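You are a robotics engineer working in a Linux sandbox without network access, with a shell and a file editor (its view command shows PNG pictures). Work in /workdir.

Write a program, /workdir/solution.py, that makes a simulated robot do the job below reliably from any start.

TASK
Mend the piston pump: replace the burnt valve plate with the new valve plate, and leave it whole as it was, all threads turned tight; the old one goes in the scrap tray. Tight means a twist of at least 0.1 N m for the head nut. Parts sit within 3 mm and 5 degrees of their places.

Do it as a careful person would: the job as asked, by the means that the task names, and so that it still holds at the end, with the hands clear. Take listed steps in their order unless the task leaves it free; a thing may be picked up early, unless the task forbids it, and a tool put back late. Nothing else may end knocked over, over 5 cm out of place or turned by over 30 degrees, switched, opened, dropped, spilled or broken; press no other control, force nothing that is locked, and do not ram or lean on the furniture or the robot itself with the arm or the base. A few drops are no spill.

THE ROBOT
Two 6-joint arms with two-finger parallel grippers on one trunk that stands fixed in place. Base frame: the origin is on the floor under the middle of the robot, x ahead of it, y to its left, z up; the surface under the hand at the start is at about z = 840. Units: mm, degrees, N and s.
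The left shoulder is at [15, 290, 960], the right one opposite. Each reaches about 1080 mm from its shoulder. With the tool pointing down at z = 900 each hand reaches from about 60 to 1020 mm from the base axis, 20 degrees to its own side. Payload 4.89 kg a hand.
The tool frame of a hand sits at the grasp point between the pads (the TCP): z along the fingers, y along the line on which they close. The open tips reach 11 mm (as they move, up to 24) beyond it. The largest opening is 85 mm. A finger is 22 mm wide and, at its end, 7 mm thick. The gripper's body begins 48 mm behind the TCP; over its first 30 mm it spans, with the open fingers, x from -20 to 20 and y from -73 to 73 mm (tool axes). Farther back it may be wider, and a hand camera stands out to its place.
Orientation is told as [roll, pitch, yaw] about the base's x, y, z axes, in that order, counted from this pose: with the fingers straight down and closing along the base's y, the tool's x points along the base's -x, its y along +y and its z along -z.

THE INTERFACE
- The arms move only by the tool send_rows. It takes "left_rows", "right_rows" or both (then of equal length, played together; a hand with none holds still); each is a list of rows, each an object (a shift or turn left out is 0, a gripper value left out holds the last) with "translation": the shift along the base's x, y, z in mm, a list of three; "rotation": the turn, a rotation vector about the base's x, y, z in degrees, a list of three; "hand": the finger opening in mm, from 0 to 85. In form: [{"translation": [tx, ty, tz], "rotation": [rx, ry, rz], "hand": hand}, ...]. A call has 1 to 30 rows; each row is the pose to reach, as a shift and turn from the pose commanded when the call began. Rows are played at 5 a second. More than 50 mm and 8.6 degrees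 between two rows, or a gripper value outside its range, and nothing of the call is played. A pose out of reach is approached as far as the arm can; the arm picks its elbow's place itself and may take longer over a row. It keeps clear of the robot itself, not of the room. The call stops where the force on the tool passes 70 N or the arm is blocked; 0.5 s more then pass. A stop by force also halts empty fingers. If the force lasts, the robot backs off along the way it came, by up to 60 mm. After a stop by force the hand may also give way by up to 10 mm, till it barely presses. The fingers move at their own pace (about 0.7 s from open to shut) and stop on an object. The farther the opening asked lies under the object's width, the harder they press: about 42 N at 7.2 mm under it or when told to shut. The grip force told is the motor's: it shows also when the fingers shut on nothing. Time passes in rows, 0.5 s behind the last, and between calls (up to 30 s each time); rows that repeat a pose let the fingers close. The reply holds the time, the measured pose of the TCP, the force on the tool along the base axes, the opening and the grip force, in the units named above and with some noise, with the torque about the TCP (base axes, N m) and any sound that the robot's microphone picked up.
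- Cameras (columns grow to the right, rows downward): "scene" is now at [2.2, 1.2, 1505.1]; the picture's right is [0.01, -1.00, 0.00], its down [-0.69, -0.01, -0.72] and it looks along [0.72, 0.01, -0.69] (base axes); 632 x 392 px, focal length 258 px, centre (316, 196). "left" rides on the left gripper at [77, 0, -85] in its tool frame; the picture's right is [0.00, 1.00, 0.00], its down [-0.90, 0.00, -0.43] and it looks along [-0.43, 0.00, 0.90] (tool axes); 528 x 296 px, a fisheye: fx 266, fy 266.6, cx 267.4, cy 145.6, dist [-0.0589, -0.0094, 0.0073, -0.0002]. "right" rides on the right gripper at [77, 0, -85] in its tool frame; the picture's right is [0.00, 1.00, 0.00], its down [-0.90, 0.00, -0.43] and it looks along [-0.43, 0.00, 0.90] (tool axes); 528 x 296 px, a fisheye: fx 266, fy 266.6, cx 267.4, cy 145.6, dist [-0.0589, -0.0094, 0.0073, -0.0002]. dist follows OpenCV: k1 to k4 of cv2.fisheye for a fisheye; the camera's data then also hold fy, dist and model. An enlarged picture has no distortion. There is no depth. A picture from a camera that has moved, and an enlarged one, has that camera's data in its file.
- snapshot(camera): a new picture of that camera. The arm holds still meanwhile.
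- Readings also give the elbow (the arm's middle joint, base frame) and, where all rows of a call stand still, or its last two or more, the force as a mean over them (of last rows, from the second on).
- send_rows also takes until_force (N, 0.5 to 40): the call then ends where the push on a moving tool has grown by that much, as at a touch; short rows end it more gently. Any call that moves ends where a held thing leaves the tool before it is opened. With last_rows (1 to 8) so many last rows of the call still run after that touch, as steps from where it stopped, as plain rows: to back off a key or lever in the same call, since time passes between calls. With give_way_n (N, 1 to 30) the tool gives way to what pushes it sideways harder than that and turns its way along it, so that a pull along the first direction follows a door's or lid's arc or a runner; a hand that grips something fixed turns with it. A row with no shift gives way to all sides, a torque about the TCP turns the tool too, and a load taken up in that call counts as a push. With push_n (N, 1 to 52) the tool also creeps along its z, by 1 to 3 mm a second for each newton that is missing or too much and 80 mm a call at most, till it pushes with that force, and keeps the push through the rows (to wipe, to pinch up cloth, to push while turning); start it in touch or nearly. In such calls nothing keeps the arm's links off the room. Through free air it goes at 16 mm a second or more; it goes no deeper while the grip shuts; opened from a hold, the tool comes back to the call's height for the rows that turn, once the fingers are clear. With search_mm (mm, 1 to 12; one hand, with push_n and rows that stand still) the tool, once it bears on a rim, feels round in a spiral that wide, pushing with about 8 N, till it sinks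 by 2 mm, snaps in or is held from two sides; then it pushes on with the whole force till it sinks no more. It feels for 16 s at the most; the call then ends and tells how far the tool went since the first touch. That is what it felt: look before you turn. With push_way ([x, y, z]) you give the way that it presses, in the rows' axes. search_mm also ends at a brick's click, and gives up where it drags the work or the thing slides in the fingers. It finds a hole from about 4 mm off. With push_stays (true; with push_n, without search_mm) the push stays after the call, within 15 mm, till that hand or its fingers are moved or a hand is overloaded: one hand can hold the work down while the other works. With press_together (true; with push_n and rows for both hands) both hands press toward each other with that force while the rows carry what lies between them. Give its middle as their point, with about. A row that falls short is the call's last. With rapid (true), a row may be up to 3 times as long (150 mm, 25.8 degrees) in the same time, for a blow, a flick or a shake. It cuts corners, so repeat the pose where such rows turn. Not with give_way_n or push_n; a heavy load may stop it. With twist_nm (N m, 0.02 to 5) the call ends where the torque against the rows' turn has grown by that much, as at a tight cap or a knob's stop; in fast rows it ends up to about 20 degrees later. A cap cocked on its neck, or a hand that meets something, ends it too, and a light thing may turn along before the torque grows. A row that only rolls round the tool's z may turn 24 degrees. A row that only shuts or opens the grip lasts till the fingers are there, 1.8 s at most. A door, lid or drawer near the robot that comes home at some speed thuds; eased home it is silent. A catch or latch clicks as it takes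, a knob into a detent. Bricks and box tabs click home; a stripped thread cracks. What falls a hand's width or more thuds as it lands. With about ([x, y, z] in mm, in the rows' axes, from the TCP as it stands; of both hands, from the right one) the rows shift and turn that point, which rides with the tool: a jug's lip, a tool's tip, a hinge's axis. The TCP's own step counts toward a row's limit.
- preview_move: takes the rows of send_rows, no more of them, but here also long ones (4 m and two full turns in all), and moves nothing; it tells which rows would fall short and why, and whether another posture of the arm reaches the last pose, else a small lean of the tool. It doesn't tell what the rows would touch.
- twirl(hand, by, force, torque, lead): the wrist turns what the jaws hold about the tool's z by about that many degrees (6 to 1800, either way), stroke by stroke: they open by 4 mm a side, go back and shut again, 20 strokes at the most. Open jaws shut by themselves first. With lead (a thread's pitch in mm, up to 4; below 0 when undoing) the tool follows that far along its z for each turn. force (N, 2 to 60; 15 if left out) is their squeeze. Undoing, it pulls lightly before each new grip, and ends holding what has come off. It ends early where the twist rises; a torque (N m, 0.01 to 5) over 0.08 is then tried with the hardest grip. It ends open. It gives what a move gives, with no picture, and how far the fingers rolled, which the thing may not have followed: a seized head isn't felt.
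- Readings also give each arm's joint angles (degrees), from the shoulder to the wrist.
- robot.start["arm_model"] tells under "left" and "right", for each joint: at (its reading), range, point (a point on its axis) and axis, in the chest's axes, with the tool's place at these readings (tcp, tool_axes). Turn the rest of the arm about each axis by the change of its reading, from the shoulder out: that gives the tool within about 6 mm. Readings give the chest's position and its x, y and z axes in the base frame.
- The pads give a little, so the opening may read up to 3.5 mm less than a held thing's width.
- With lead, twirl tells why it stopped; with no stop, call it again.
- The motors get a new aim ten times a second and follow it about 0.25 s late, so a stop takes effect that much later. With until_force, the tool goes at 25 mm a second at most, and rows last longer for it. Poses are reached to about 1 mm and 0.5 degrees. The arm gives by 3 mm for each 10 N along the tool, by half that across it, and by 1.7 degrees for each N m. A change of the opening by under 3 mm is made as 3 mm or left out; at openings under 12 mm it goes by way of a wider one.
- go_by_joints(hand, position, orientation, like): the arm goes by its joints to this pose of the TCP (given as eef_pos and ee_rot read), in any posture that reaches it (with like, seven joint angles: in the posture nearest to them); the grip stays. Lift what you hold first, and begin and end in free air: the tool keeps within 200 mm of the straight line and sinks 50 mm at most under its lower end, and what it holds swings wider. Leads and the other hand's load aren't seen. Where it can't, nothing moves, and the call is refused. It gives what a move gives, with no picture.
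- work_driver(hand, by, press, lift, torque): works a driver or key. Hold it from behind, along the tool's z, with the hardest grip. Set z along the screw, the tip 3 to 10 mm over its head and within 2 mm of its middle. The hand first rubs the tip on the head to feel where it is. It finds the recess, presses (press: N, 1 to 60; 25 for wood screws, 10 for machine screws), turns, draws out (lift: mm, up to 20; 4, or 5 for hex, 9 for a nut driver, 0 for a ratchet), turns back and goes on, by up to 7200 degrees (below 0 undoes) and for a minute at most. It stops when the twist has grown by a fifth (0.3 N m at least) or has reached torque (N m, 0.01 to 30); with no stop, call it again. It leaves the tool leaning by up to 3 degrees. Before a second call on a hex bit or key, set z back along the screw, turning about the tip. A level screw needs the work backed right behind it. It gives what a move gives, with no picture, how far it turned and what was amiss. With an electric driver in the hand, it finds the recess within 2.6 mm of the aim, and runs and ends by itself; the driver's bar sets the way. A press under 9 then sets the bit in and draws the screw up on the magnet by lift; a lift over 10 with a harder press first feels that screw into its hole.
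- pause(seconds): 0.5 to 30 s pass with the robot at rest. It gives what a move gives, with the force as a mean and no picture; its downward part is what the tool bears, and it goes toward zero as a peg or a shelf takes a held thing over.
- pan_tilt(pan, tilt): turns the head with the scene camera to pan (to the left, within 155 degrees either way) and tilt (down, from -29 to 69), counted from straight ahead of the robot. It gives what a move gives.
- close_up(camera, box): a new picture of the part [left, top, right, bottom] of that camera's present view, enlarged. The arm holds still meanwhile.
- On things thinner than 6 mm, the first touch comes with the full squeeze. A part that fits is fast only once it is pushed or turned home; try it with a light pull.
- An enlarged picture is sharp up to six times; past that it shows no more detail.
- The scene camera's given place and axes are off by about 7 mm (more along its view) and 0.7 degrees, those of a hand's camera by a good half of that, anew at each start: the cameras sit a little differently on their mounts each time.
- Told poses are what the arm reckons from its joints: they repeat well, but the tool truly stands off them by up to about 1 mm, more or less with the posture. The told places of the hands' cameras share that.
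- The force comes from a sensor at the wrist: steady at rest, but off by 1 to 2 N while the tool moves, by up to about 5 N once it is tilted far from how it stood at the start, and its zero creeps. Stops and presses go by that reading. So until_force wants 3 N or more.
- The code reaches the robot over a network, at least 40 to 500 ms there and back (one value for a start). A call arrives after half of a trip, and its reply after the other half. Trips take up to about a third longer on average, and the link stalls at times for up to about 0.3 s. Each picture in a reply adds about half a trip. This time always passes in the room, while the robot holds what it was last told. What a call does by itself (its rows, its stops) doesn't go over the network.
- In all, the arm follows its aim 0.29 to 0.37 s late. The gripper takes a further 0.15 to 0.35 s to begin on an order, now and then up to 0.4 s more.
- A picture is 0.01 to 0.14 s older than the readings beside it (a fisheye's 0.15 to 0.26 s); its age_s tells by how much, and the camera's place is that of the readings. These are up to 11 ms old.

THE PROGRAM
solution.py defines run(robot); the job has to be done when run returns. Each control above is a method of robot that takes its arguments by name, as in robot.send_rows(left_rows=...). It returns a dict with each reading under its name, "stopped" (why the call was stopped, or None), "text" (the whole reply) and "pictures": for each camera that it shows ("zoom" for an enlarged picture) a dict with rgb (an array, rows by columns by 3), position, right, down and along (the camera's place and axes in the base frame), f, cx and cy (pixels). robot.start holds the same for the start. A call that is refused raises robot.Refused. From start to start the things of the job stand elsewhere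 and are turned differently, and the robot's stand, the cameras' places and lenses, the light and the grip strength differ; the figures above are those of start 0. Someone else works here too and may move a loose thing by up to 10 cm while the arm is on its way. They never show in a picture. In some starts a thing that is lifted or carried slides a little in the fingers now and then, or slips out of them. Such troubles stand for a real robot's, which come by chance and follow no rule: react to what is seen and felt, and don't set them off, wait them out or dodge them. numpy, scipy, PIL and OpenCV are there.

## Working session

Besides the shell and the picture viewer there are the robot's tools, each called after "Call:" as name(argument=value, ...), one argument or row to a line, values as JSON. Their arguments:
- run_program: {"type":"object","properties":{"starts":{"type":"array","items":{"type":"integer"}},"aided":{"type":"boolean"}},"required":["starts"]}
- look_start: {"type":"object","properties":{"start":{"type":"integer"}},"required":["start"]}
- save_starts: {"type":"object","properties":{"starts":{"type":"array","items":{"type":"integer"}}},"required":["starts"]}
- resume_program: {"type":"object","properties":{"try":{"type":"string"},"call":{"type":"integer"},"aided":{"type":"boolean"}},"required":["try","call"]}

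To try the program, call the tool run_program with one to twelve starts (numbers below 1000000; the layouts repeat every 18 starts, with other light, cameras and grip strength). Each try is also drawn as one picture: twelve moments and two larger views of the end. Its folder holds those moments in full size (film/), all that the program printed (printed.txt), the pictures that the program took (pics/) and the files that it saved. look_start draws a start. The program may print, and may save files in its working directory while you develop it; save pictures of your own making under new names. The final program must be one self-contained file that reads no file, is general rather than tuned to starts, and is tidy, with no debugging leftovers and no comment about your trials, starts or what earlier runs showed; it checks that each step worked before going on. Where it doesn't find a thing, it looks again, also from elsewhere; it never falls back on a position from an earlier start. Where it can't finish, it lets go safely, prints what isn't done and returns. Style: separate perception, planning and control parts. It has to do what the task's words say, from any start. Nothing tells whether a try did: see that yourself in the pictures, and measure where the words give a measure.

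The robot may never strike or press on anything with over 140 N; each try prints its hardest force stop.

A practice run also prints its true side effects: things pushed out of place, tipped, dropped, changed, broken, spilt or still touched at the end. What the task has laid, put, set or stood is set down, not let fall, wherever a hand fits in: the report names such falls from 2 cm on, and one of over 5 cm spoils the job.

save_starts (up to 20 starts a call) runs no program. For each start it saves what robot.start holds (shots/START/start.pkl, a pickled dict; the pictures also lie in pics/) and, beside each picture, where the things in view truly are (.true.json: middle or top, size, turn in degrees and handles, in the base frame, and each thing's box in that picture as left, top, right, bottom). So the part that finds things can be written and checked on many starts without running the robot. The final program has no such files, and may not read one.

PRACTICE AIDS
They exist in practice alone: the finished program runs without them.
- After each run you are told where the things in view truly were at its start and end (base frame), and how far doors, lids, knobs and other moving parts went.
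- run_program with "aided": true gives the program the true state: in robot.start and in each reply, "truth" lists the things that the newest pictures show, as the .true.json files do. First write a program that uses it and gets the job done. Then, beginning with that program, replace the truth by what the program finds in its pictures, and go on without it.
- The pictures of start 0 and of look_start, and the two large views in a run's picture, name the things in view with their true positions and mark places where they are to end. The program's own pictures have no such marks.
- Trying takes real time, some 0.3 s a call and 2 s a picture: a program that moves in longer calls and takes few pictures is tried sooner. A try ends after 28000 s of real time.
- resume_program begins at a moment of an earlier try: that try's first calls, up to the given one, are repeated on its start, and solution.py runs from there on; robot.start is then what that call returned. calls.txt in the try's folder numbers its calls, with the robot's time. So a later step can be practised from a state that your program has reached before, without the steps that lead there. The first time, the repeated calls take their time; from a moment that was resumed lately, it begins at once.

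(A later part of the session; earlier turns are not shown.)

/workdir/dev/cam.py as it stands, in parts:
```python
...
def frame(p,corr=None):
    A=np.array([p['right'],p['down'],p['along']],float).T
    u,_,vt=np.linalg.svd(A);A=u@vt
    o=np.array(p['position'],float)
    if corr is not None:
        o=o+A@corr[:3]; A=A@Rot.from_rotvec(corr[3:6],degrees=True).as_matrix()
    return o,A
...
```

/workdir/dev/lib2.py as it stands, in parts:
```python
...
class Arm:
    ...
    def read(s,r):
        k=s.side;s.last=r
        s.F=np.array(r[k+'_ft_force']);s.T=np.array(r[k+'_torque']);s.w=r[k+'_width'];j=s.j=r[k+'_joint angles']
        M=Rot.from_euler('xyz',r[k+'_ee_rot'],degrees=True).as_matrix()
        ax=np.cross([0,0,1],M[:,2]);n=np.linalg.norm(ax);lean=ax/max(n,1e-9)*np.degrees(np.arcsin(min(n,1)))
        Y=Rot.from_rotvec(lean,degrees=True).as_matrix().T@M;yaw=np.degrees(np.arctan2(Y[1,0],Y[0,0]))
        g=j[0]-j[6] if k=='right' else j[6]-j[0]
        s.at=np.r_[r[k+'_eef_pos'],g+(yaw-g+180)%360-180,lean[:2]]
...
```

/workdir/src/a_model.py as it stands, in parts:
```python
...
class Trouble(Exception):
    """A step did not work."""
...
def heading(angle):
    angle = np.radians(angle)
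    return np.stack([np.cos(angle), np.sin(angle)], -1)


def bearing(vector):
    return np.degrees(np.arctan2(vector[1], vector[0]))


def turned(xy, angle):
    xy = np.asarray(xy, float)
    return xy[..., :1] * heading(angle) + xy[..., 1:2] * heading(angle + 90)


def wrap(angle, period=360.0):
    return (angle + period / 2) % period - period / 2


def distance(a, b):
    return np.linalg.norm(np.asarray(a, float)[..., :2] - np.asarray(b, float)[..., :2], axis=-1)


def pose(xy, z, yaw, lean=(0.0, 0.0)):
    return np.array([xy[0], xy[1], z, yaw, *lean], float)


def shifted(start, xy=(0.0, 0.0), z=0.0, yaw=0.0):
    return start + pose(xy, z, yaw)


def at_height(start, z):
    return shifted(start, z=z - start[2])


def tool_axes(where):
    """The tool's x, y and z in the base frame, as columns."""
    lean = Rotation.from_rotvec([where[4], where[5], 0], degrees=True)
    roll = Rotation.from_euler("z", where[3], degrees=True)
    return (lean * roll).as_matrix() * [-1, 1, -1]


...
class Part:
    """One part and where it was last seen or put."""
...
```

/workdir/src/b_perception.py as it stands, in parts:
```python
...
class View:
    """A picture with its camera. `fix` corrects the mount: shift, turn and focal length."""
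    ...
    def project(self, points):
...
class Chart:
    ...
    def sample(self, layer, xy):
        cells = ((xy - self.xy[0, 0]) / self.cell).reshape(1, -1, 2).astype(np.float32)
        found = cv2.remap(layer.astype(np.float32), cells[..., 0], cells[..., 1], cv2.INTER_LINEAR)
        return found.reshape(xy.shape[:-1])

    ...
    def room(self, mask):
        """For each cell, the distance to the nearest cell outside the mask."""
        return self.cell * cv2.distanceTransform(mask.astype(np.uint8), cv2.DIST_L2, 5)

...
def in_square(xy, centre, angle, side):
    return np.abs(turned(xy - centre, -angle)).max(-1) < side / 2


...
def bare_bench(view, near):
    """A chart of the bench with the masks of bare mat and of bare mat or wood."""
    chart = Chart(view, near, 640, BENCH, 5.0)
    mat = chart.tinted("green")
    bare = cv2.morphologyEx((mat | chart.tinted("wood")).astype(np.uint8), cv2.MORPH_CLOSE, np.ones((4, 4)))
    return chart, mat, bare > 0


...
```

View /workdir/pics/a.png

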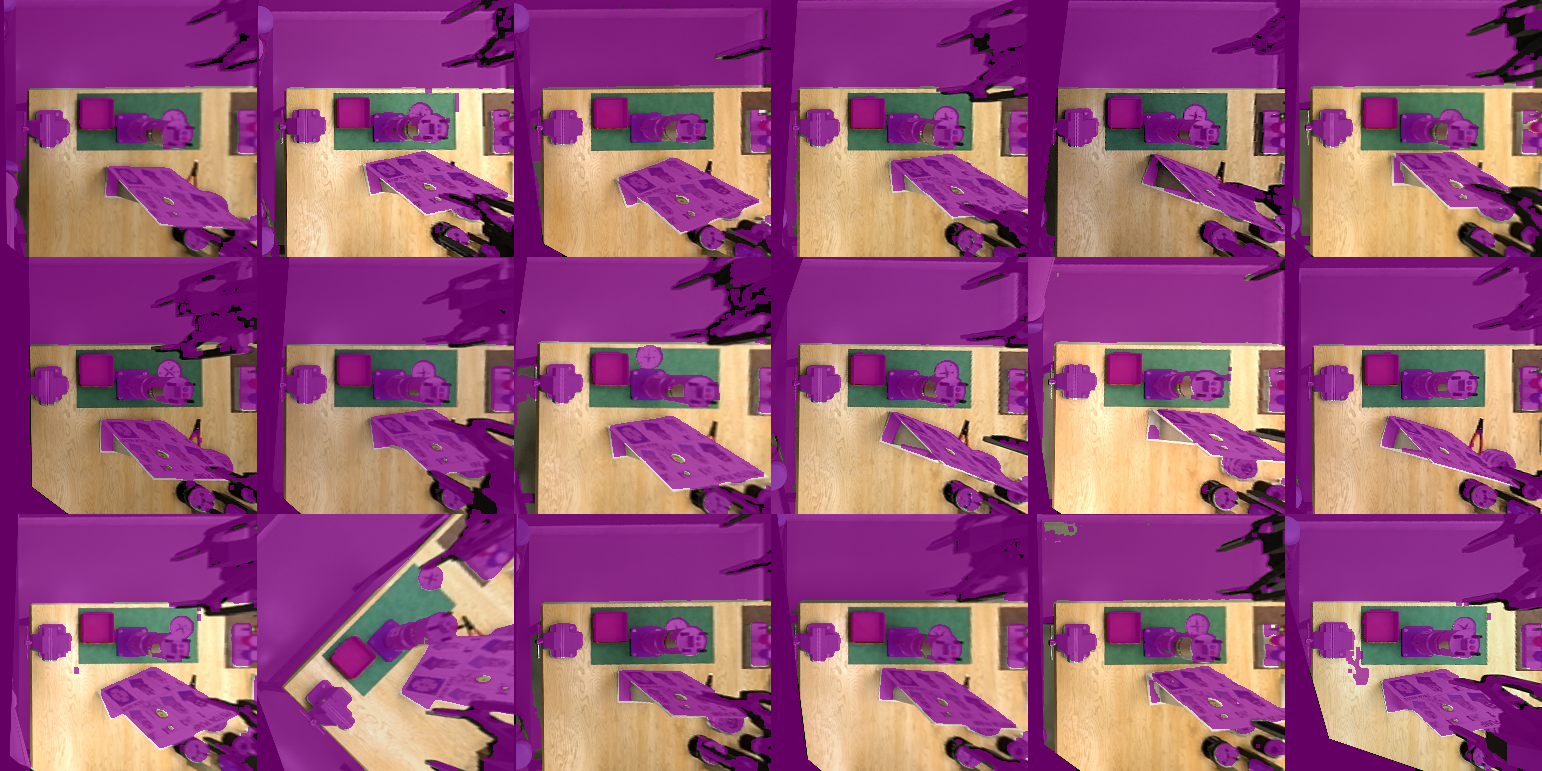

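```bash
cd /workdir/src; cat > c_planning.py <<'E'
# ======================================================================================
# Planning: reach, clearance, grasps and places to lay things
# ======================================================================================

UPPER_ARM, FOREARM, WRIST_SIDE, WRIST_BACK, WRIST_UP = 425.0, 392.0, 134.0, 100.0, 242.0

# The open hand with its camera as balls (x, y, z, radius) in the tool frame.
HAND_BALLS = np.array([(0, side * 42, -22, 22) for side in (-1, 1)]
                      + [(0, side * 48, -60, 26) for side in (-1, 1)]
                      + [(0, 0, -z, 44) for z in range(90, 250, 30)]
                      + [(77, 0, -88, 31), (48, 0, -100, 30)], float)


def hand_balls(where):
    return np.c_[where[:3] + HAND_BALLS[:, :3] @ tool_axes(where).T, HAND_BALLS[:, 3]]


class Reach:
    """The geometry of one arm, elbow up."""

    def __init__(self, side, start):
        self.inward = 1.0 if side == "right" else -1.0
        self.shoulder = np.add(start["chest position"], start["arm_model"][side]["point"][0])

    def azimuth(self, xy):
        away = np.asarray(xy)[:2] - self.shoulder[:2]
        return bearing(away) - self.inward * np.degrees(np.arcsin(min(1, WRIST_SIDE / np.hypot(*away))))

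    def yaw_like(self, xy, yaw, step=360.0):
        """Of the yaws a whole number of steps apart, the one nearest to the arm's azimuth."""
        return self.azimuth(xy) + wrap(yaw - self.azimuth(xy), step)

    def wrist(self, where):
        """The three wrist joints, from the hand inward."""
        along = tool_axes(where)[:, 2]
        outer = where[:3] - WRIST_UP * along
        left = np.r_[heading(self.azimuth(outer) + 90), 0]
        forward = np.cross(along, left)
        middle = outer - WRIST_BACK * forward / np.linalg.norm(forward)
        return outer, middle, middle - self.inward * WRIST_SIDE * left

    def reaches(self, where):
        stretch = np.linalg.norm(self.wrist(where)[2] - self.shoulder)
        return 250 < stretch < UPPER_ARM + FOREARM - 6 and abs(where[3] - self.azimuth(where)) <= YAW_RANGE

    def balls(self, where):
        """Hand, wrist and forearm as balls."""
        outer, middle, inner = self.wrist(where)
        span = np.linalg.norm(inner - self.shoulder)
        out = (inner - self.shoulder) / span
        up = np.array([0, 0, 1]) - out[2] * out
        along = (span ** 2 + UPPER_ARM ** 2 - FOREARM ** 2) / (2 * span)
        rise = np.sqrt(max(0, UPPER_ARM ** 2 - along ** 2))
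        elbow = self.shoulder + along * out + rise * up / np.linalg.norm(up)
        links = np.vstack([np.linspace(outer, middle, 4), np.linspace(middle, inner, 5),
                           np.linspace(inner, elbow, 12)])
        return np.vstack([hand_balls(where), np.c_[links, np.full(len(links), 45)]])


@dataclass
class Site:
    """The pump's axis and angle, and the height of the bench."""
    xy: np.ndarray
    angle: float
    bench: float

    def studs(self):
        return [self.xy + STUD_CIRCLE * heading(self.angle + a) for a in STUD_ANGLES]

    def travel_height(self, hold=TIP):
        """Height of the TCP at which fingers or load pass over the pump."""
        return self.bench + PUMP_TOP + 12 + hold

    def pump_clearance(self, balls):
        aside = np.maximum(distance(balls, self.xy) - PUMP_RADIUS, 0)
        above = np.maximum(balls[:, 2] - self.bench - PUMP_TOP, 0)
        return (np.hypot(aside, above) - balls[:, 3]).min()

    def leaflet_clearance(self, balls):
        """Clearance from the wedge right of the pump in which its leaning leaflet may stand."""
        along, across = turned(balls[:, :2] - self.xy, -self.angle).T
        height = balls[:, 2] - self.bench
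        gaps = [np.abs(along - 20) - 190, height - 213, 0.82 * (across + 114) + 0.57 * height]
        return (np.max(gaps, 0) - balls[:, 3]).min()


@dataclass
class Approach:
    """The way to a part on the bench: from travel height to a view of it, then to the grip."""
    top: np.ndarray
    hover: np.ndarray
    grip: np.ndarray


def grip_pose(part, yaw, tilt):
    """The hand on a part, leaning by tilt about the line on which the fingers close."""
    lean = tilt * heading(yaw - 90)
    tip = pose(part.xy, part.foot + part.kind.hold - TIP + 9 * abs(np.sin(np.radians(tilt))), yaw, lean)
    tip[:3] -= TIP * tool_axes(tip)[:, 2]
    return tip


def way_clearance(reach, site, part, way):
    """Smallest clearances from pump and leaflet while a part is lifted out along a way."""
    poses = [way.grip, *np.linspace(way.hover, way.top, 5)]
    balls = np.vstack([reach.balls(where) for where in poses])
    load = np.array([part.xy + where[:2] - way.grip[:2] for where in np.linspace(way.hover, way.top, 5)])
    swing = distance(load, site.xy).min() - PUMP_RADIUS - part.kind.radius
    moves_in = distance(way.top, way.grip) > 0
    return min(site.pump_clearance(balls), swing if moves_in else np.inf), site.leaflet_clearance(balls)


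def plan_approach(reach, site, part, step=None, tilts=(0.0,)):
    """The clearest and most upright way to a part on the bench, or None if there is none."""
    kind, best, best_score = part.kind, None, -np.inf
    azimuth = reach.azimuth(part.xy)
    for turn in np.arange(0, 360, step or kind.grip_step):
        yaw = reach.yaw_like(part.xy, part.angle + kind.grip_yaw + turn)
        for tilt in tilts if abs(yaw - azimuth) < 150 else set(tilts) & {0.0}:
            grip = grip_pose(part, yaw, tilt)
            hover = shifted(grip, z=kind.height + TIP - kind.hold + 38)
            top = at_height(grip, site.travel_height(grip[2] - part.foot))
            tops = (shifted(top, -back * heading(azimuth)) for back in range(0, 130, 15))
            top = next(filter(reach.reaches, tops), None) if reach.reaches(hover) else None
            if top is None:
                continue
            way = Approach(top, hover, grip)
            pump, leaflet = way_clearance(reach, site, part, way)
            score = min(pump, 30) + 0.5 * min(leaflet, 10) - 0.3 * abs(tilt) - 0.02 * abs(yaw - azimuth)
            if pump > 3 and score > best_score:
                best, best_score = way, score
    return best


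class Layout:
    """Where on the bench there is room to lay parts, going by a scene picture."""

    def __init__(self, view, pump_seen, site, tray):
        self.chart, mat, bare = bare_bench(view, pump_seen)
        self.chart.xy += site.xy - pump_seen
        low = in_square(self.chart.xy, site.xy, site.angle, BASE_SIDE + 40)
        low |= in_square(self.chart.xy, *tray, TRAY_SIDE + 50)
        self.site = site
        self.room = self.chart.room(bare)
        self.room_on_mat = self.chart.room(mat)
        self.headroom = self.chart.room(bare | low)

    def spot(self, reach, part, hand, taken):
        """A free place for the part, held by a hand at pose `hand` when the part is at the origin.

        `taken` lists the (place, radius) to keep out of.
        """
        kind, xy = part.kind, self.chart.xy
        away = distance(xy, self.site.xy)
        free = (self.room > kind.room + 6) & (away > 150) & (self.headroom > 90)
        for place, radius in taken:
            free &= distance(xy, place) > kind.room + radius
        for ball in hand_balls(hand):
            if ball[2] - ball[3] < self.site.bench + 220:
                free &= self.chart.sample(self.headroom, xy + ball[:2]) > ball[3] + 15
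        cost = away + (150 * (self.room_on_mat < kind.radius + 12) if kind.radius < 30 else 0)
        height = self.site.travel_height(kind.hold)
        for place in xy[free][np.argsort(cost[free])]:
            there = shifted(hand, place)
            further = shifted(at_height(there, height), 25 * heading(reach.azimuth(place)))
            if reach.reaches(further) and self.site.pump_clearance(reach.balls(there)) > 25:
                return place.copy()
        return None


E
cat > d_control.py <<'E'
# ======================================================================================
# Control: moving one arm and using its camera
# ======================================================================================

def line(start, end, step=40.0, turn=8.0):
    """Rows (pose, opening) from one pose to another."""
    change = end - start
    count = np.ceil(max(1, np.linalg.norm(change[:3]) / step, np.linalg.norm(change[3:]) / turn))
    return [(where, None) for where in np.linspace(start, end, int(count) + 1)[1:]]


def roll(start, end, turn=23.0):
    """Rows of a quick turn about the upright tool."""
    return line(start, end, turn=turn)


class Arm:
    """One arm. `aim` is the pose last commanded, `at` the one last measured."""

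    def __init__(self, robot, side):
        self.robot, self.side = robot, side
        self.reach = Reach(side, robot.start)
        self._read(robot.start)
        self.aim = self.at.copy()
        self.fix = NO_FIX
        self._first_picture, self._first_pose = robot.start["pictures"][side], self.at

    def _read(self, reply):
        def reading(name):
            return np.asarray(reply[f"{self.side}_{name}"], float)

        self.push, self.twist, self.width = reading("ft_force")[2], reading("torque")[2], reading("width")
        turn = Rotation.from_euler("xyz", reading("ee_rot"), degrees=True)
        up = turn.apply([0, 0, 1])
        lean = np.degrees(np.arccos(min(1, up[2]))) * heading(bearing(up) + 90)
        yaw = bearing((Rotation.from_rotvec([*lean, 0], degrees=True).inv() * turn).apply([1, 0, 0]))
        joints = reading("joint angles")
        wound = self.reach.inward * (joints[0] - joints[6])
        self.at = np.r_[reading("eef_pos"), wound + wrap(yaw - wound), lean]

    def _send(self, rows, guards):
        axes, sent = tool_axes(self.aim), []
        for where, opening in rows:
            turn = Rotation.from_matrix(tool_axes(where) @ axes.T).as_rotvec(degrees=True)
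            sent.append({"translation": (where[:3] - self.aim[:3]).tolist(), "rotation": turn.tolist()})
            if opening is not None:
                sent[-1]["hand"] = float(opening)
        reply = self.robot.send_rows(**{f"{self.side}_rows": sent}, **guards)
        self._read(reply)
        stop = reply["stopped"]
        if not stop:
            self.aim = rows[-1][0].copy()
        elif guards and "row's line" in stop:
            corners = [self.aim] + [where for where, _ in rows]
            way = np.vstack([np.linspace(a, b, 50) for a, b in zip(corners, corners[1:])])
            self.aim = way[np.linalg.norm(way - self.at, axis=1).argmin()]
        else:
            self.aim = self.at.copy()
            raise (Slipped if "left the tool" in stop else Trouble)(stop)
        return bool(stop)

    def play(self, rows, **guards):
        """Play any number of rows. True if one of the guards ended them early."""
        return any(self._send(rows[i:i + 30], guards) for i in range(0, len(rows), 30))

    def glide(self, rows):
        """Play rows that end in free air, and see that the hand got there."""
        self.play(rows)
        error = self.at - self.aim
        if np.linalg.norm(error) > 5:
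            self.aim = self.at.copy()
            raise Trouble("the hand fell short of its pose")
        self.aim = self.aim + 0.3 * error

    def move(self, *poses, opening=None, step=40.0):
        """Go through poses in free air without cutting corners; the fingers move on the last leg."""
        rows, last = [], self.aim
        for where in poses:
            if where is not poses[-1] and np.linalg.norm(where - last) < 1:
                continue
            upright_turn = abs(where[3] - last[3]) > 8 and np.abs(np.delete(where - last, 3)).max() < 1e-6
            leg = roll(last, where) if upright_turn and np.hypot(*last[4:]) < 0.3 else line(last, where, step)
            if where is poses[-1]:
                leg[0] = (leg[0][0], opening)
            rows += [(last, None)] * (2 if rows else 0) + leg
            last = where
        self.glide(rows)

    def travel(self, target, height, opening=None):
        """Go up to the height, turn, cross over and come down to the target."""
        up = at_height(self.aim, max(height, min(self.aim[2], target[2])))
        spun = up.copy()
        if np.hypot(*up[4:]) < 0.3:
            spun[3] = np.clip(target[3], *(self.reach.azimuth(up) + np.array([-YAW_RANGE, YAW_RANGE])))
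        over = at_height(target, max(height, target[2]))
        legs = [up, spun] if self.aim[2] < height + 20 else [at_height(spun, self.aim[2])]
        self.move(*legs, *([over] if over[2] > target[2] + 1 else []), target, opening=opening)

    def line_up(self, target):
        """Go to a pose exactly. Returns the offset of the aim that holds the hand there."""
        self.move(target)
        offset = np.zeros(6)
        for _ in range(2):
            if distance(self.at, target) < 0.4:
                break
            offset[:2] += target[:2] - self.at[:2]
            self.play([(target + offset, None)])
        return offset

    def feel(self, target, force, step=4.0):
        """Go slowly toward a pose. True if something resisted with that force on the way."""
        return self.play(line(self.aim, target, step), until_force=force)

    def fingers(self, opening):
        self.play([(self.aim, opening)])

    def holds(self, kind):
        return -1.5 < self.width - kind.width < 3

    def snapshot(self):
        return View(self.robot.snapshot(camera=self.side)["pictures"][self.side], self.fix)

    def close_up(self, xy, z, radius):
        """An enlarged view of a circle on the level z, or None if it lies outside the picture."""
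        first, turn = self._first_picture, tool_axes(self.at) @ tool_axes(self._first_pose).T
        now = dict(first, **{key: turn @ first[key] for key in ("right", "down", "along")},
                   position=self.at[:3] + turn @ (first["position"] - self._first_pose[:3]))
        ring = xy + radius * heading(np.arange(0, 360, 30))
        pixels = View(now, self.fix).project(np.c_[ring, np.full(len(ring), z)])
        size = np.array(np.shape(first["rgb"])[1::-1])
        middle = (pixels.min(0) + pixels.max(0)) / 2
        if (middle < 0).any() or (middle > size).any():
            return None
        side = int(np.clip(np.ptp(pixels, axis=0).max(), 80, size.min()))
        corner = np.clip(middle - side / 2, 0, size - side).astype(int)
        reply = self.robot.close_up(camera=self.side, box=[*corner.tolist(), *(corner + side).tolist()])
        return View(reply["pictures"]["zoom"], self.fix)


E
cd /workdir; cat > dev/t5.py <<'E'
import pickle,time
exec(''.join(open(f'src/{n}.py').read() for n in ('a_model','b_perception','c_planning')))
st=pickle.load(open('shots/0/start.pkl','rb'))
R={s:Reach(s,st) for s in ('left','right')}
rng=np.random.default_rng(0)
T=np.arange(-35,36,2.5)
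def plan(side,site,xy,ang):
    p=Part('p',PLATE,np.array(xy,float),842,ang)
    w=plan_approach(R[side],site,p,60,T)
    if w is None: return None
    tilt=np.dot(w.grip[4:],heading(w.grip[3]-90))
    return round(w.grip[3]),round(tilt,1),round(distance(w.top,w.grip)),*np.round(way_clearance(R[side],site,p,w)).tolist()
L=[((725,-100),0,(935,-65),-164),((725,0),0,(892,67),78),((725,0),0,(896,-18),178),((725,-100),0,(941,-49),92),((725,-100),0,(908,-38),76),((725,-100),0,(903,-63),-22),((725,-100),0,(911,-34),-131),((725,-100),0,(900,-37),-90),((775,-100),0,(787,34),-3),((725,-100),0,(946,-32),99),((725,0),0,(928,6),-104),((725,-100),0,(985,-28),-62),((795,230),45,(989,527),-106),((725,0),0,(888,60),-161),((725,-100),0,(915,-70),136),((725,-100),0,(923,-19),-177),((725,0),0,(960,68),142)]
for c,a,p,ang in L:
    s=Site(np.array(c,float),a,840);t=time.time()
    print(c,p,'L',plan('left',s,p,ang),'R',plan('right',s,p,ang),round(time.time()-t,2))
for c,a,side in (((725,-100),0,'right'),((725,0),0,'left')):
    s=Site(np.array(c,float),a,840)
    for v in range(130,-100,-30):
        print(v,' '.join('%4s'%''.join('.' if plan(side,s,(c[0]+u,c[1]+v),ang) else ('o' if plan({'left':'right','right':'left'}[side],s,(c[0]+u,c[1]+v),ang) else 'X') for ang in (0,20,40)) if np.hypot(u,v)>130 else '    ' for u in range(90,340,30)))
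E
python3 dev/t5.py
```

```text
(725, -100) (935, -65) L (-44, np.float64(25.0), 45, 45.0, 119.0) R (76, np.float64(20.0), 45, 32.0, 9.0) 0.07
(725, 0) (892, 67) L (-42, np.float64(5.0), 45, 31.0, 136.0) R (78, np.float64(22.5), 60, 5.0, -6.0) 0.1
(725, 0) (896, -18) L (-62, np.float64(17.5), 30, 15.0, 84.0) R (58, np.float64(15.0), 30, 24.0, -1.0) 0.09
(725, -100) (941, -49) L (-28, np.float64(22.5), 45, 34.0, 122.0) R (32, np.float64(15.0), 45, 9.0, 33.0) 0.05
(725, -100) (908, -38) L (-44, np.float64(17.5), 45, 42.0, 138.0) R (76, np.float64(15.0), 45, 23.0, 28.0) 0.09
(725, -100) (903, -63) L (-82, np.float64(30.0), 45, 31.0, 148.0) R (158, np.float64(-10.0), 45, 22.0, 53.0) 0.09
(725, -100) (911, -34) L (-71, np.float64(22.5), 45, 50.0, 161.0) R (-131, np.float64(-10.0), 60, 23.0, 36.0) 0.08
(725, -100) (900, -37) L (-30, np.float64(15.0), 45, 39.0, 131.0) R (90, np.float64(20.0), 45, 26.0, 24.0) 0.1
(775, -100) (787, 34) L (-63, np.float64(2.5), 0, 32.0, 200.0) R (-123, np.float64(-5.0), 0, 15.0, 116.0) 0.26
(725, -100) (946, -32) L (-21, np.float64(22.5), 45, 39.0, 133.0) R (39, np.float64(17.5), 45, 3.0, 31.0) 0.05
(725, 0) (928, 6) L (-44, np.float64(35.0), 0, 24.0, 98.0) R (76, np.float64(25.0), 45, 45.0, -22.0) 0.07
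(725, -100) (985, -28) L (-2, np.float64(35.0), 30, 4.0, 127.0) R (58, np.float64(30.0), 45, 9.0, -12.0) 0.04
(795, 230) (989, 527) L (14, np.float64(10.0), 45, 169.0, 138.0) R None 0.07
(725, 0) (888, 60) L (-41, np.float64(7.5), 30, 33.0, 131.0) R (79, np.float64(22.5), 45, 9.0, -1.0) 0.11
(725, -100) (915, -70) L (-44, np.float64(22.5), 45, 35.0, 114.0) R (76, np.float64(15.0), 45, 29.0, 26.0) 0.09
(725, -100) (923, -19) L (-57, np.float64(20.0), 45, 66.0, 163.0) R (63, np.float64(17.5), 45, 11.0, 31.0) 0.07
(725, 0) (960, 68) L (-38, np.float64(17.5), 45, 61.0, 140.0) R None 0.05
130  ...  ...  ...  ...  ooo  ooo  ooo  Xoo  XXX
100  ..o  ...  ...  ...  ..o  ooo  ooo  XXX  XXX
70       ...  ...  ...  ...  .oo  .oo  XXX  XXX
40            ...  ...  ...  ..o  .X.  XX.  XXX
10            ...  ...  ...  ...  .X.  XX.  XXX
-20            ...  ...  ...  ...  ...  X..  X.X
-50            ...  ...  ...  ...  ...  ...  ...
-80       ...  ...  ...  ...  ...  ...  ...  ...
130  ...  ...  ...  ...  ...  ...  ...  ...  .X.
100  ...  ...  ...  ...  ...  ...  ...  ...  XX.
70       ...  ...  ...  ...  ...  ...  ...  XXX
40            ...  ...  ...  ...  ...  X..  XXX
10            ...  ...  ...  ..o  X.o  XXX  XXX
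-20            .o.  ...  .o.  .Xo  o.o  XoX  XXX
-50            .o.  oo.  .oo  .oo  ooo  Xoo  XXX
-80       ooo  .o.  oo.  ooo  ooo  ooo  ooo  XXX
```

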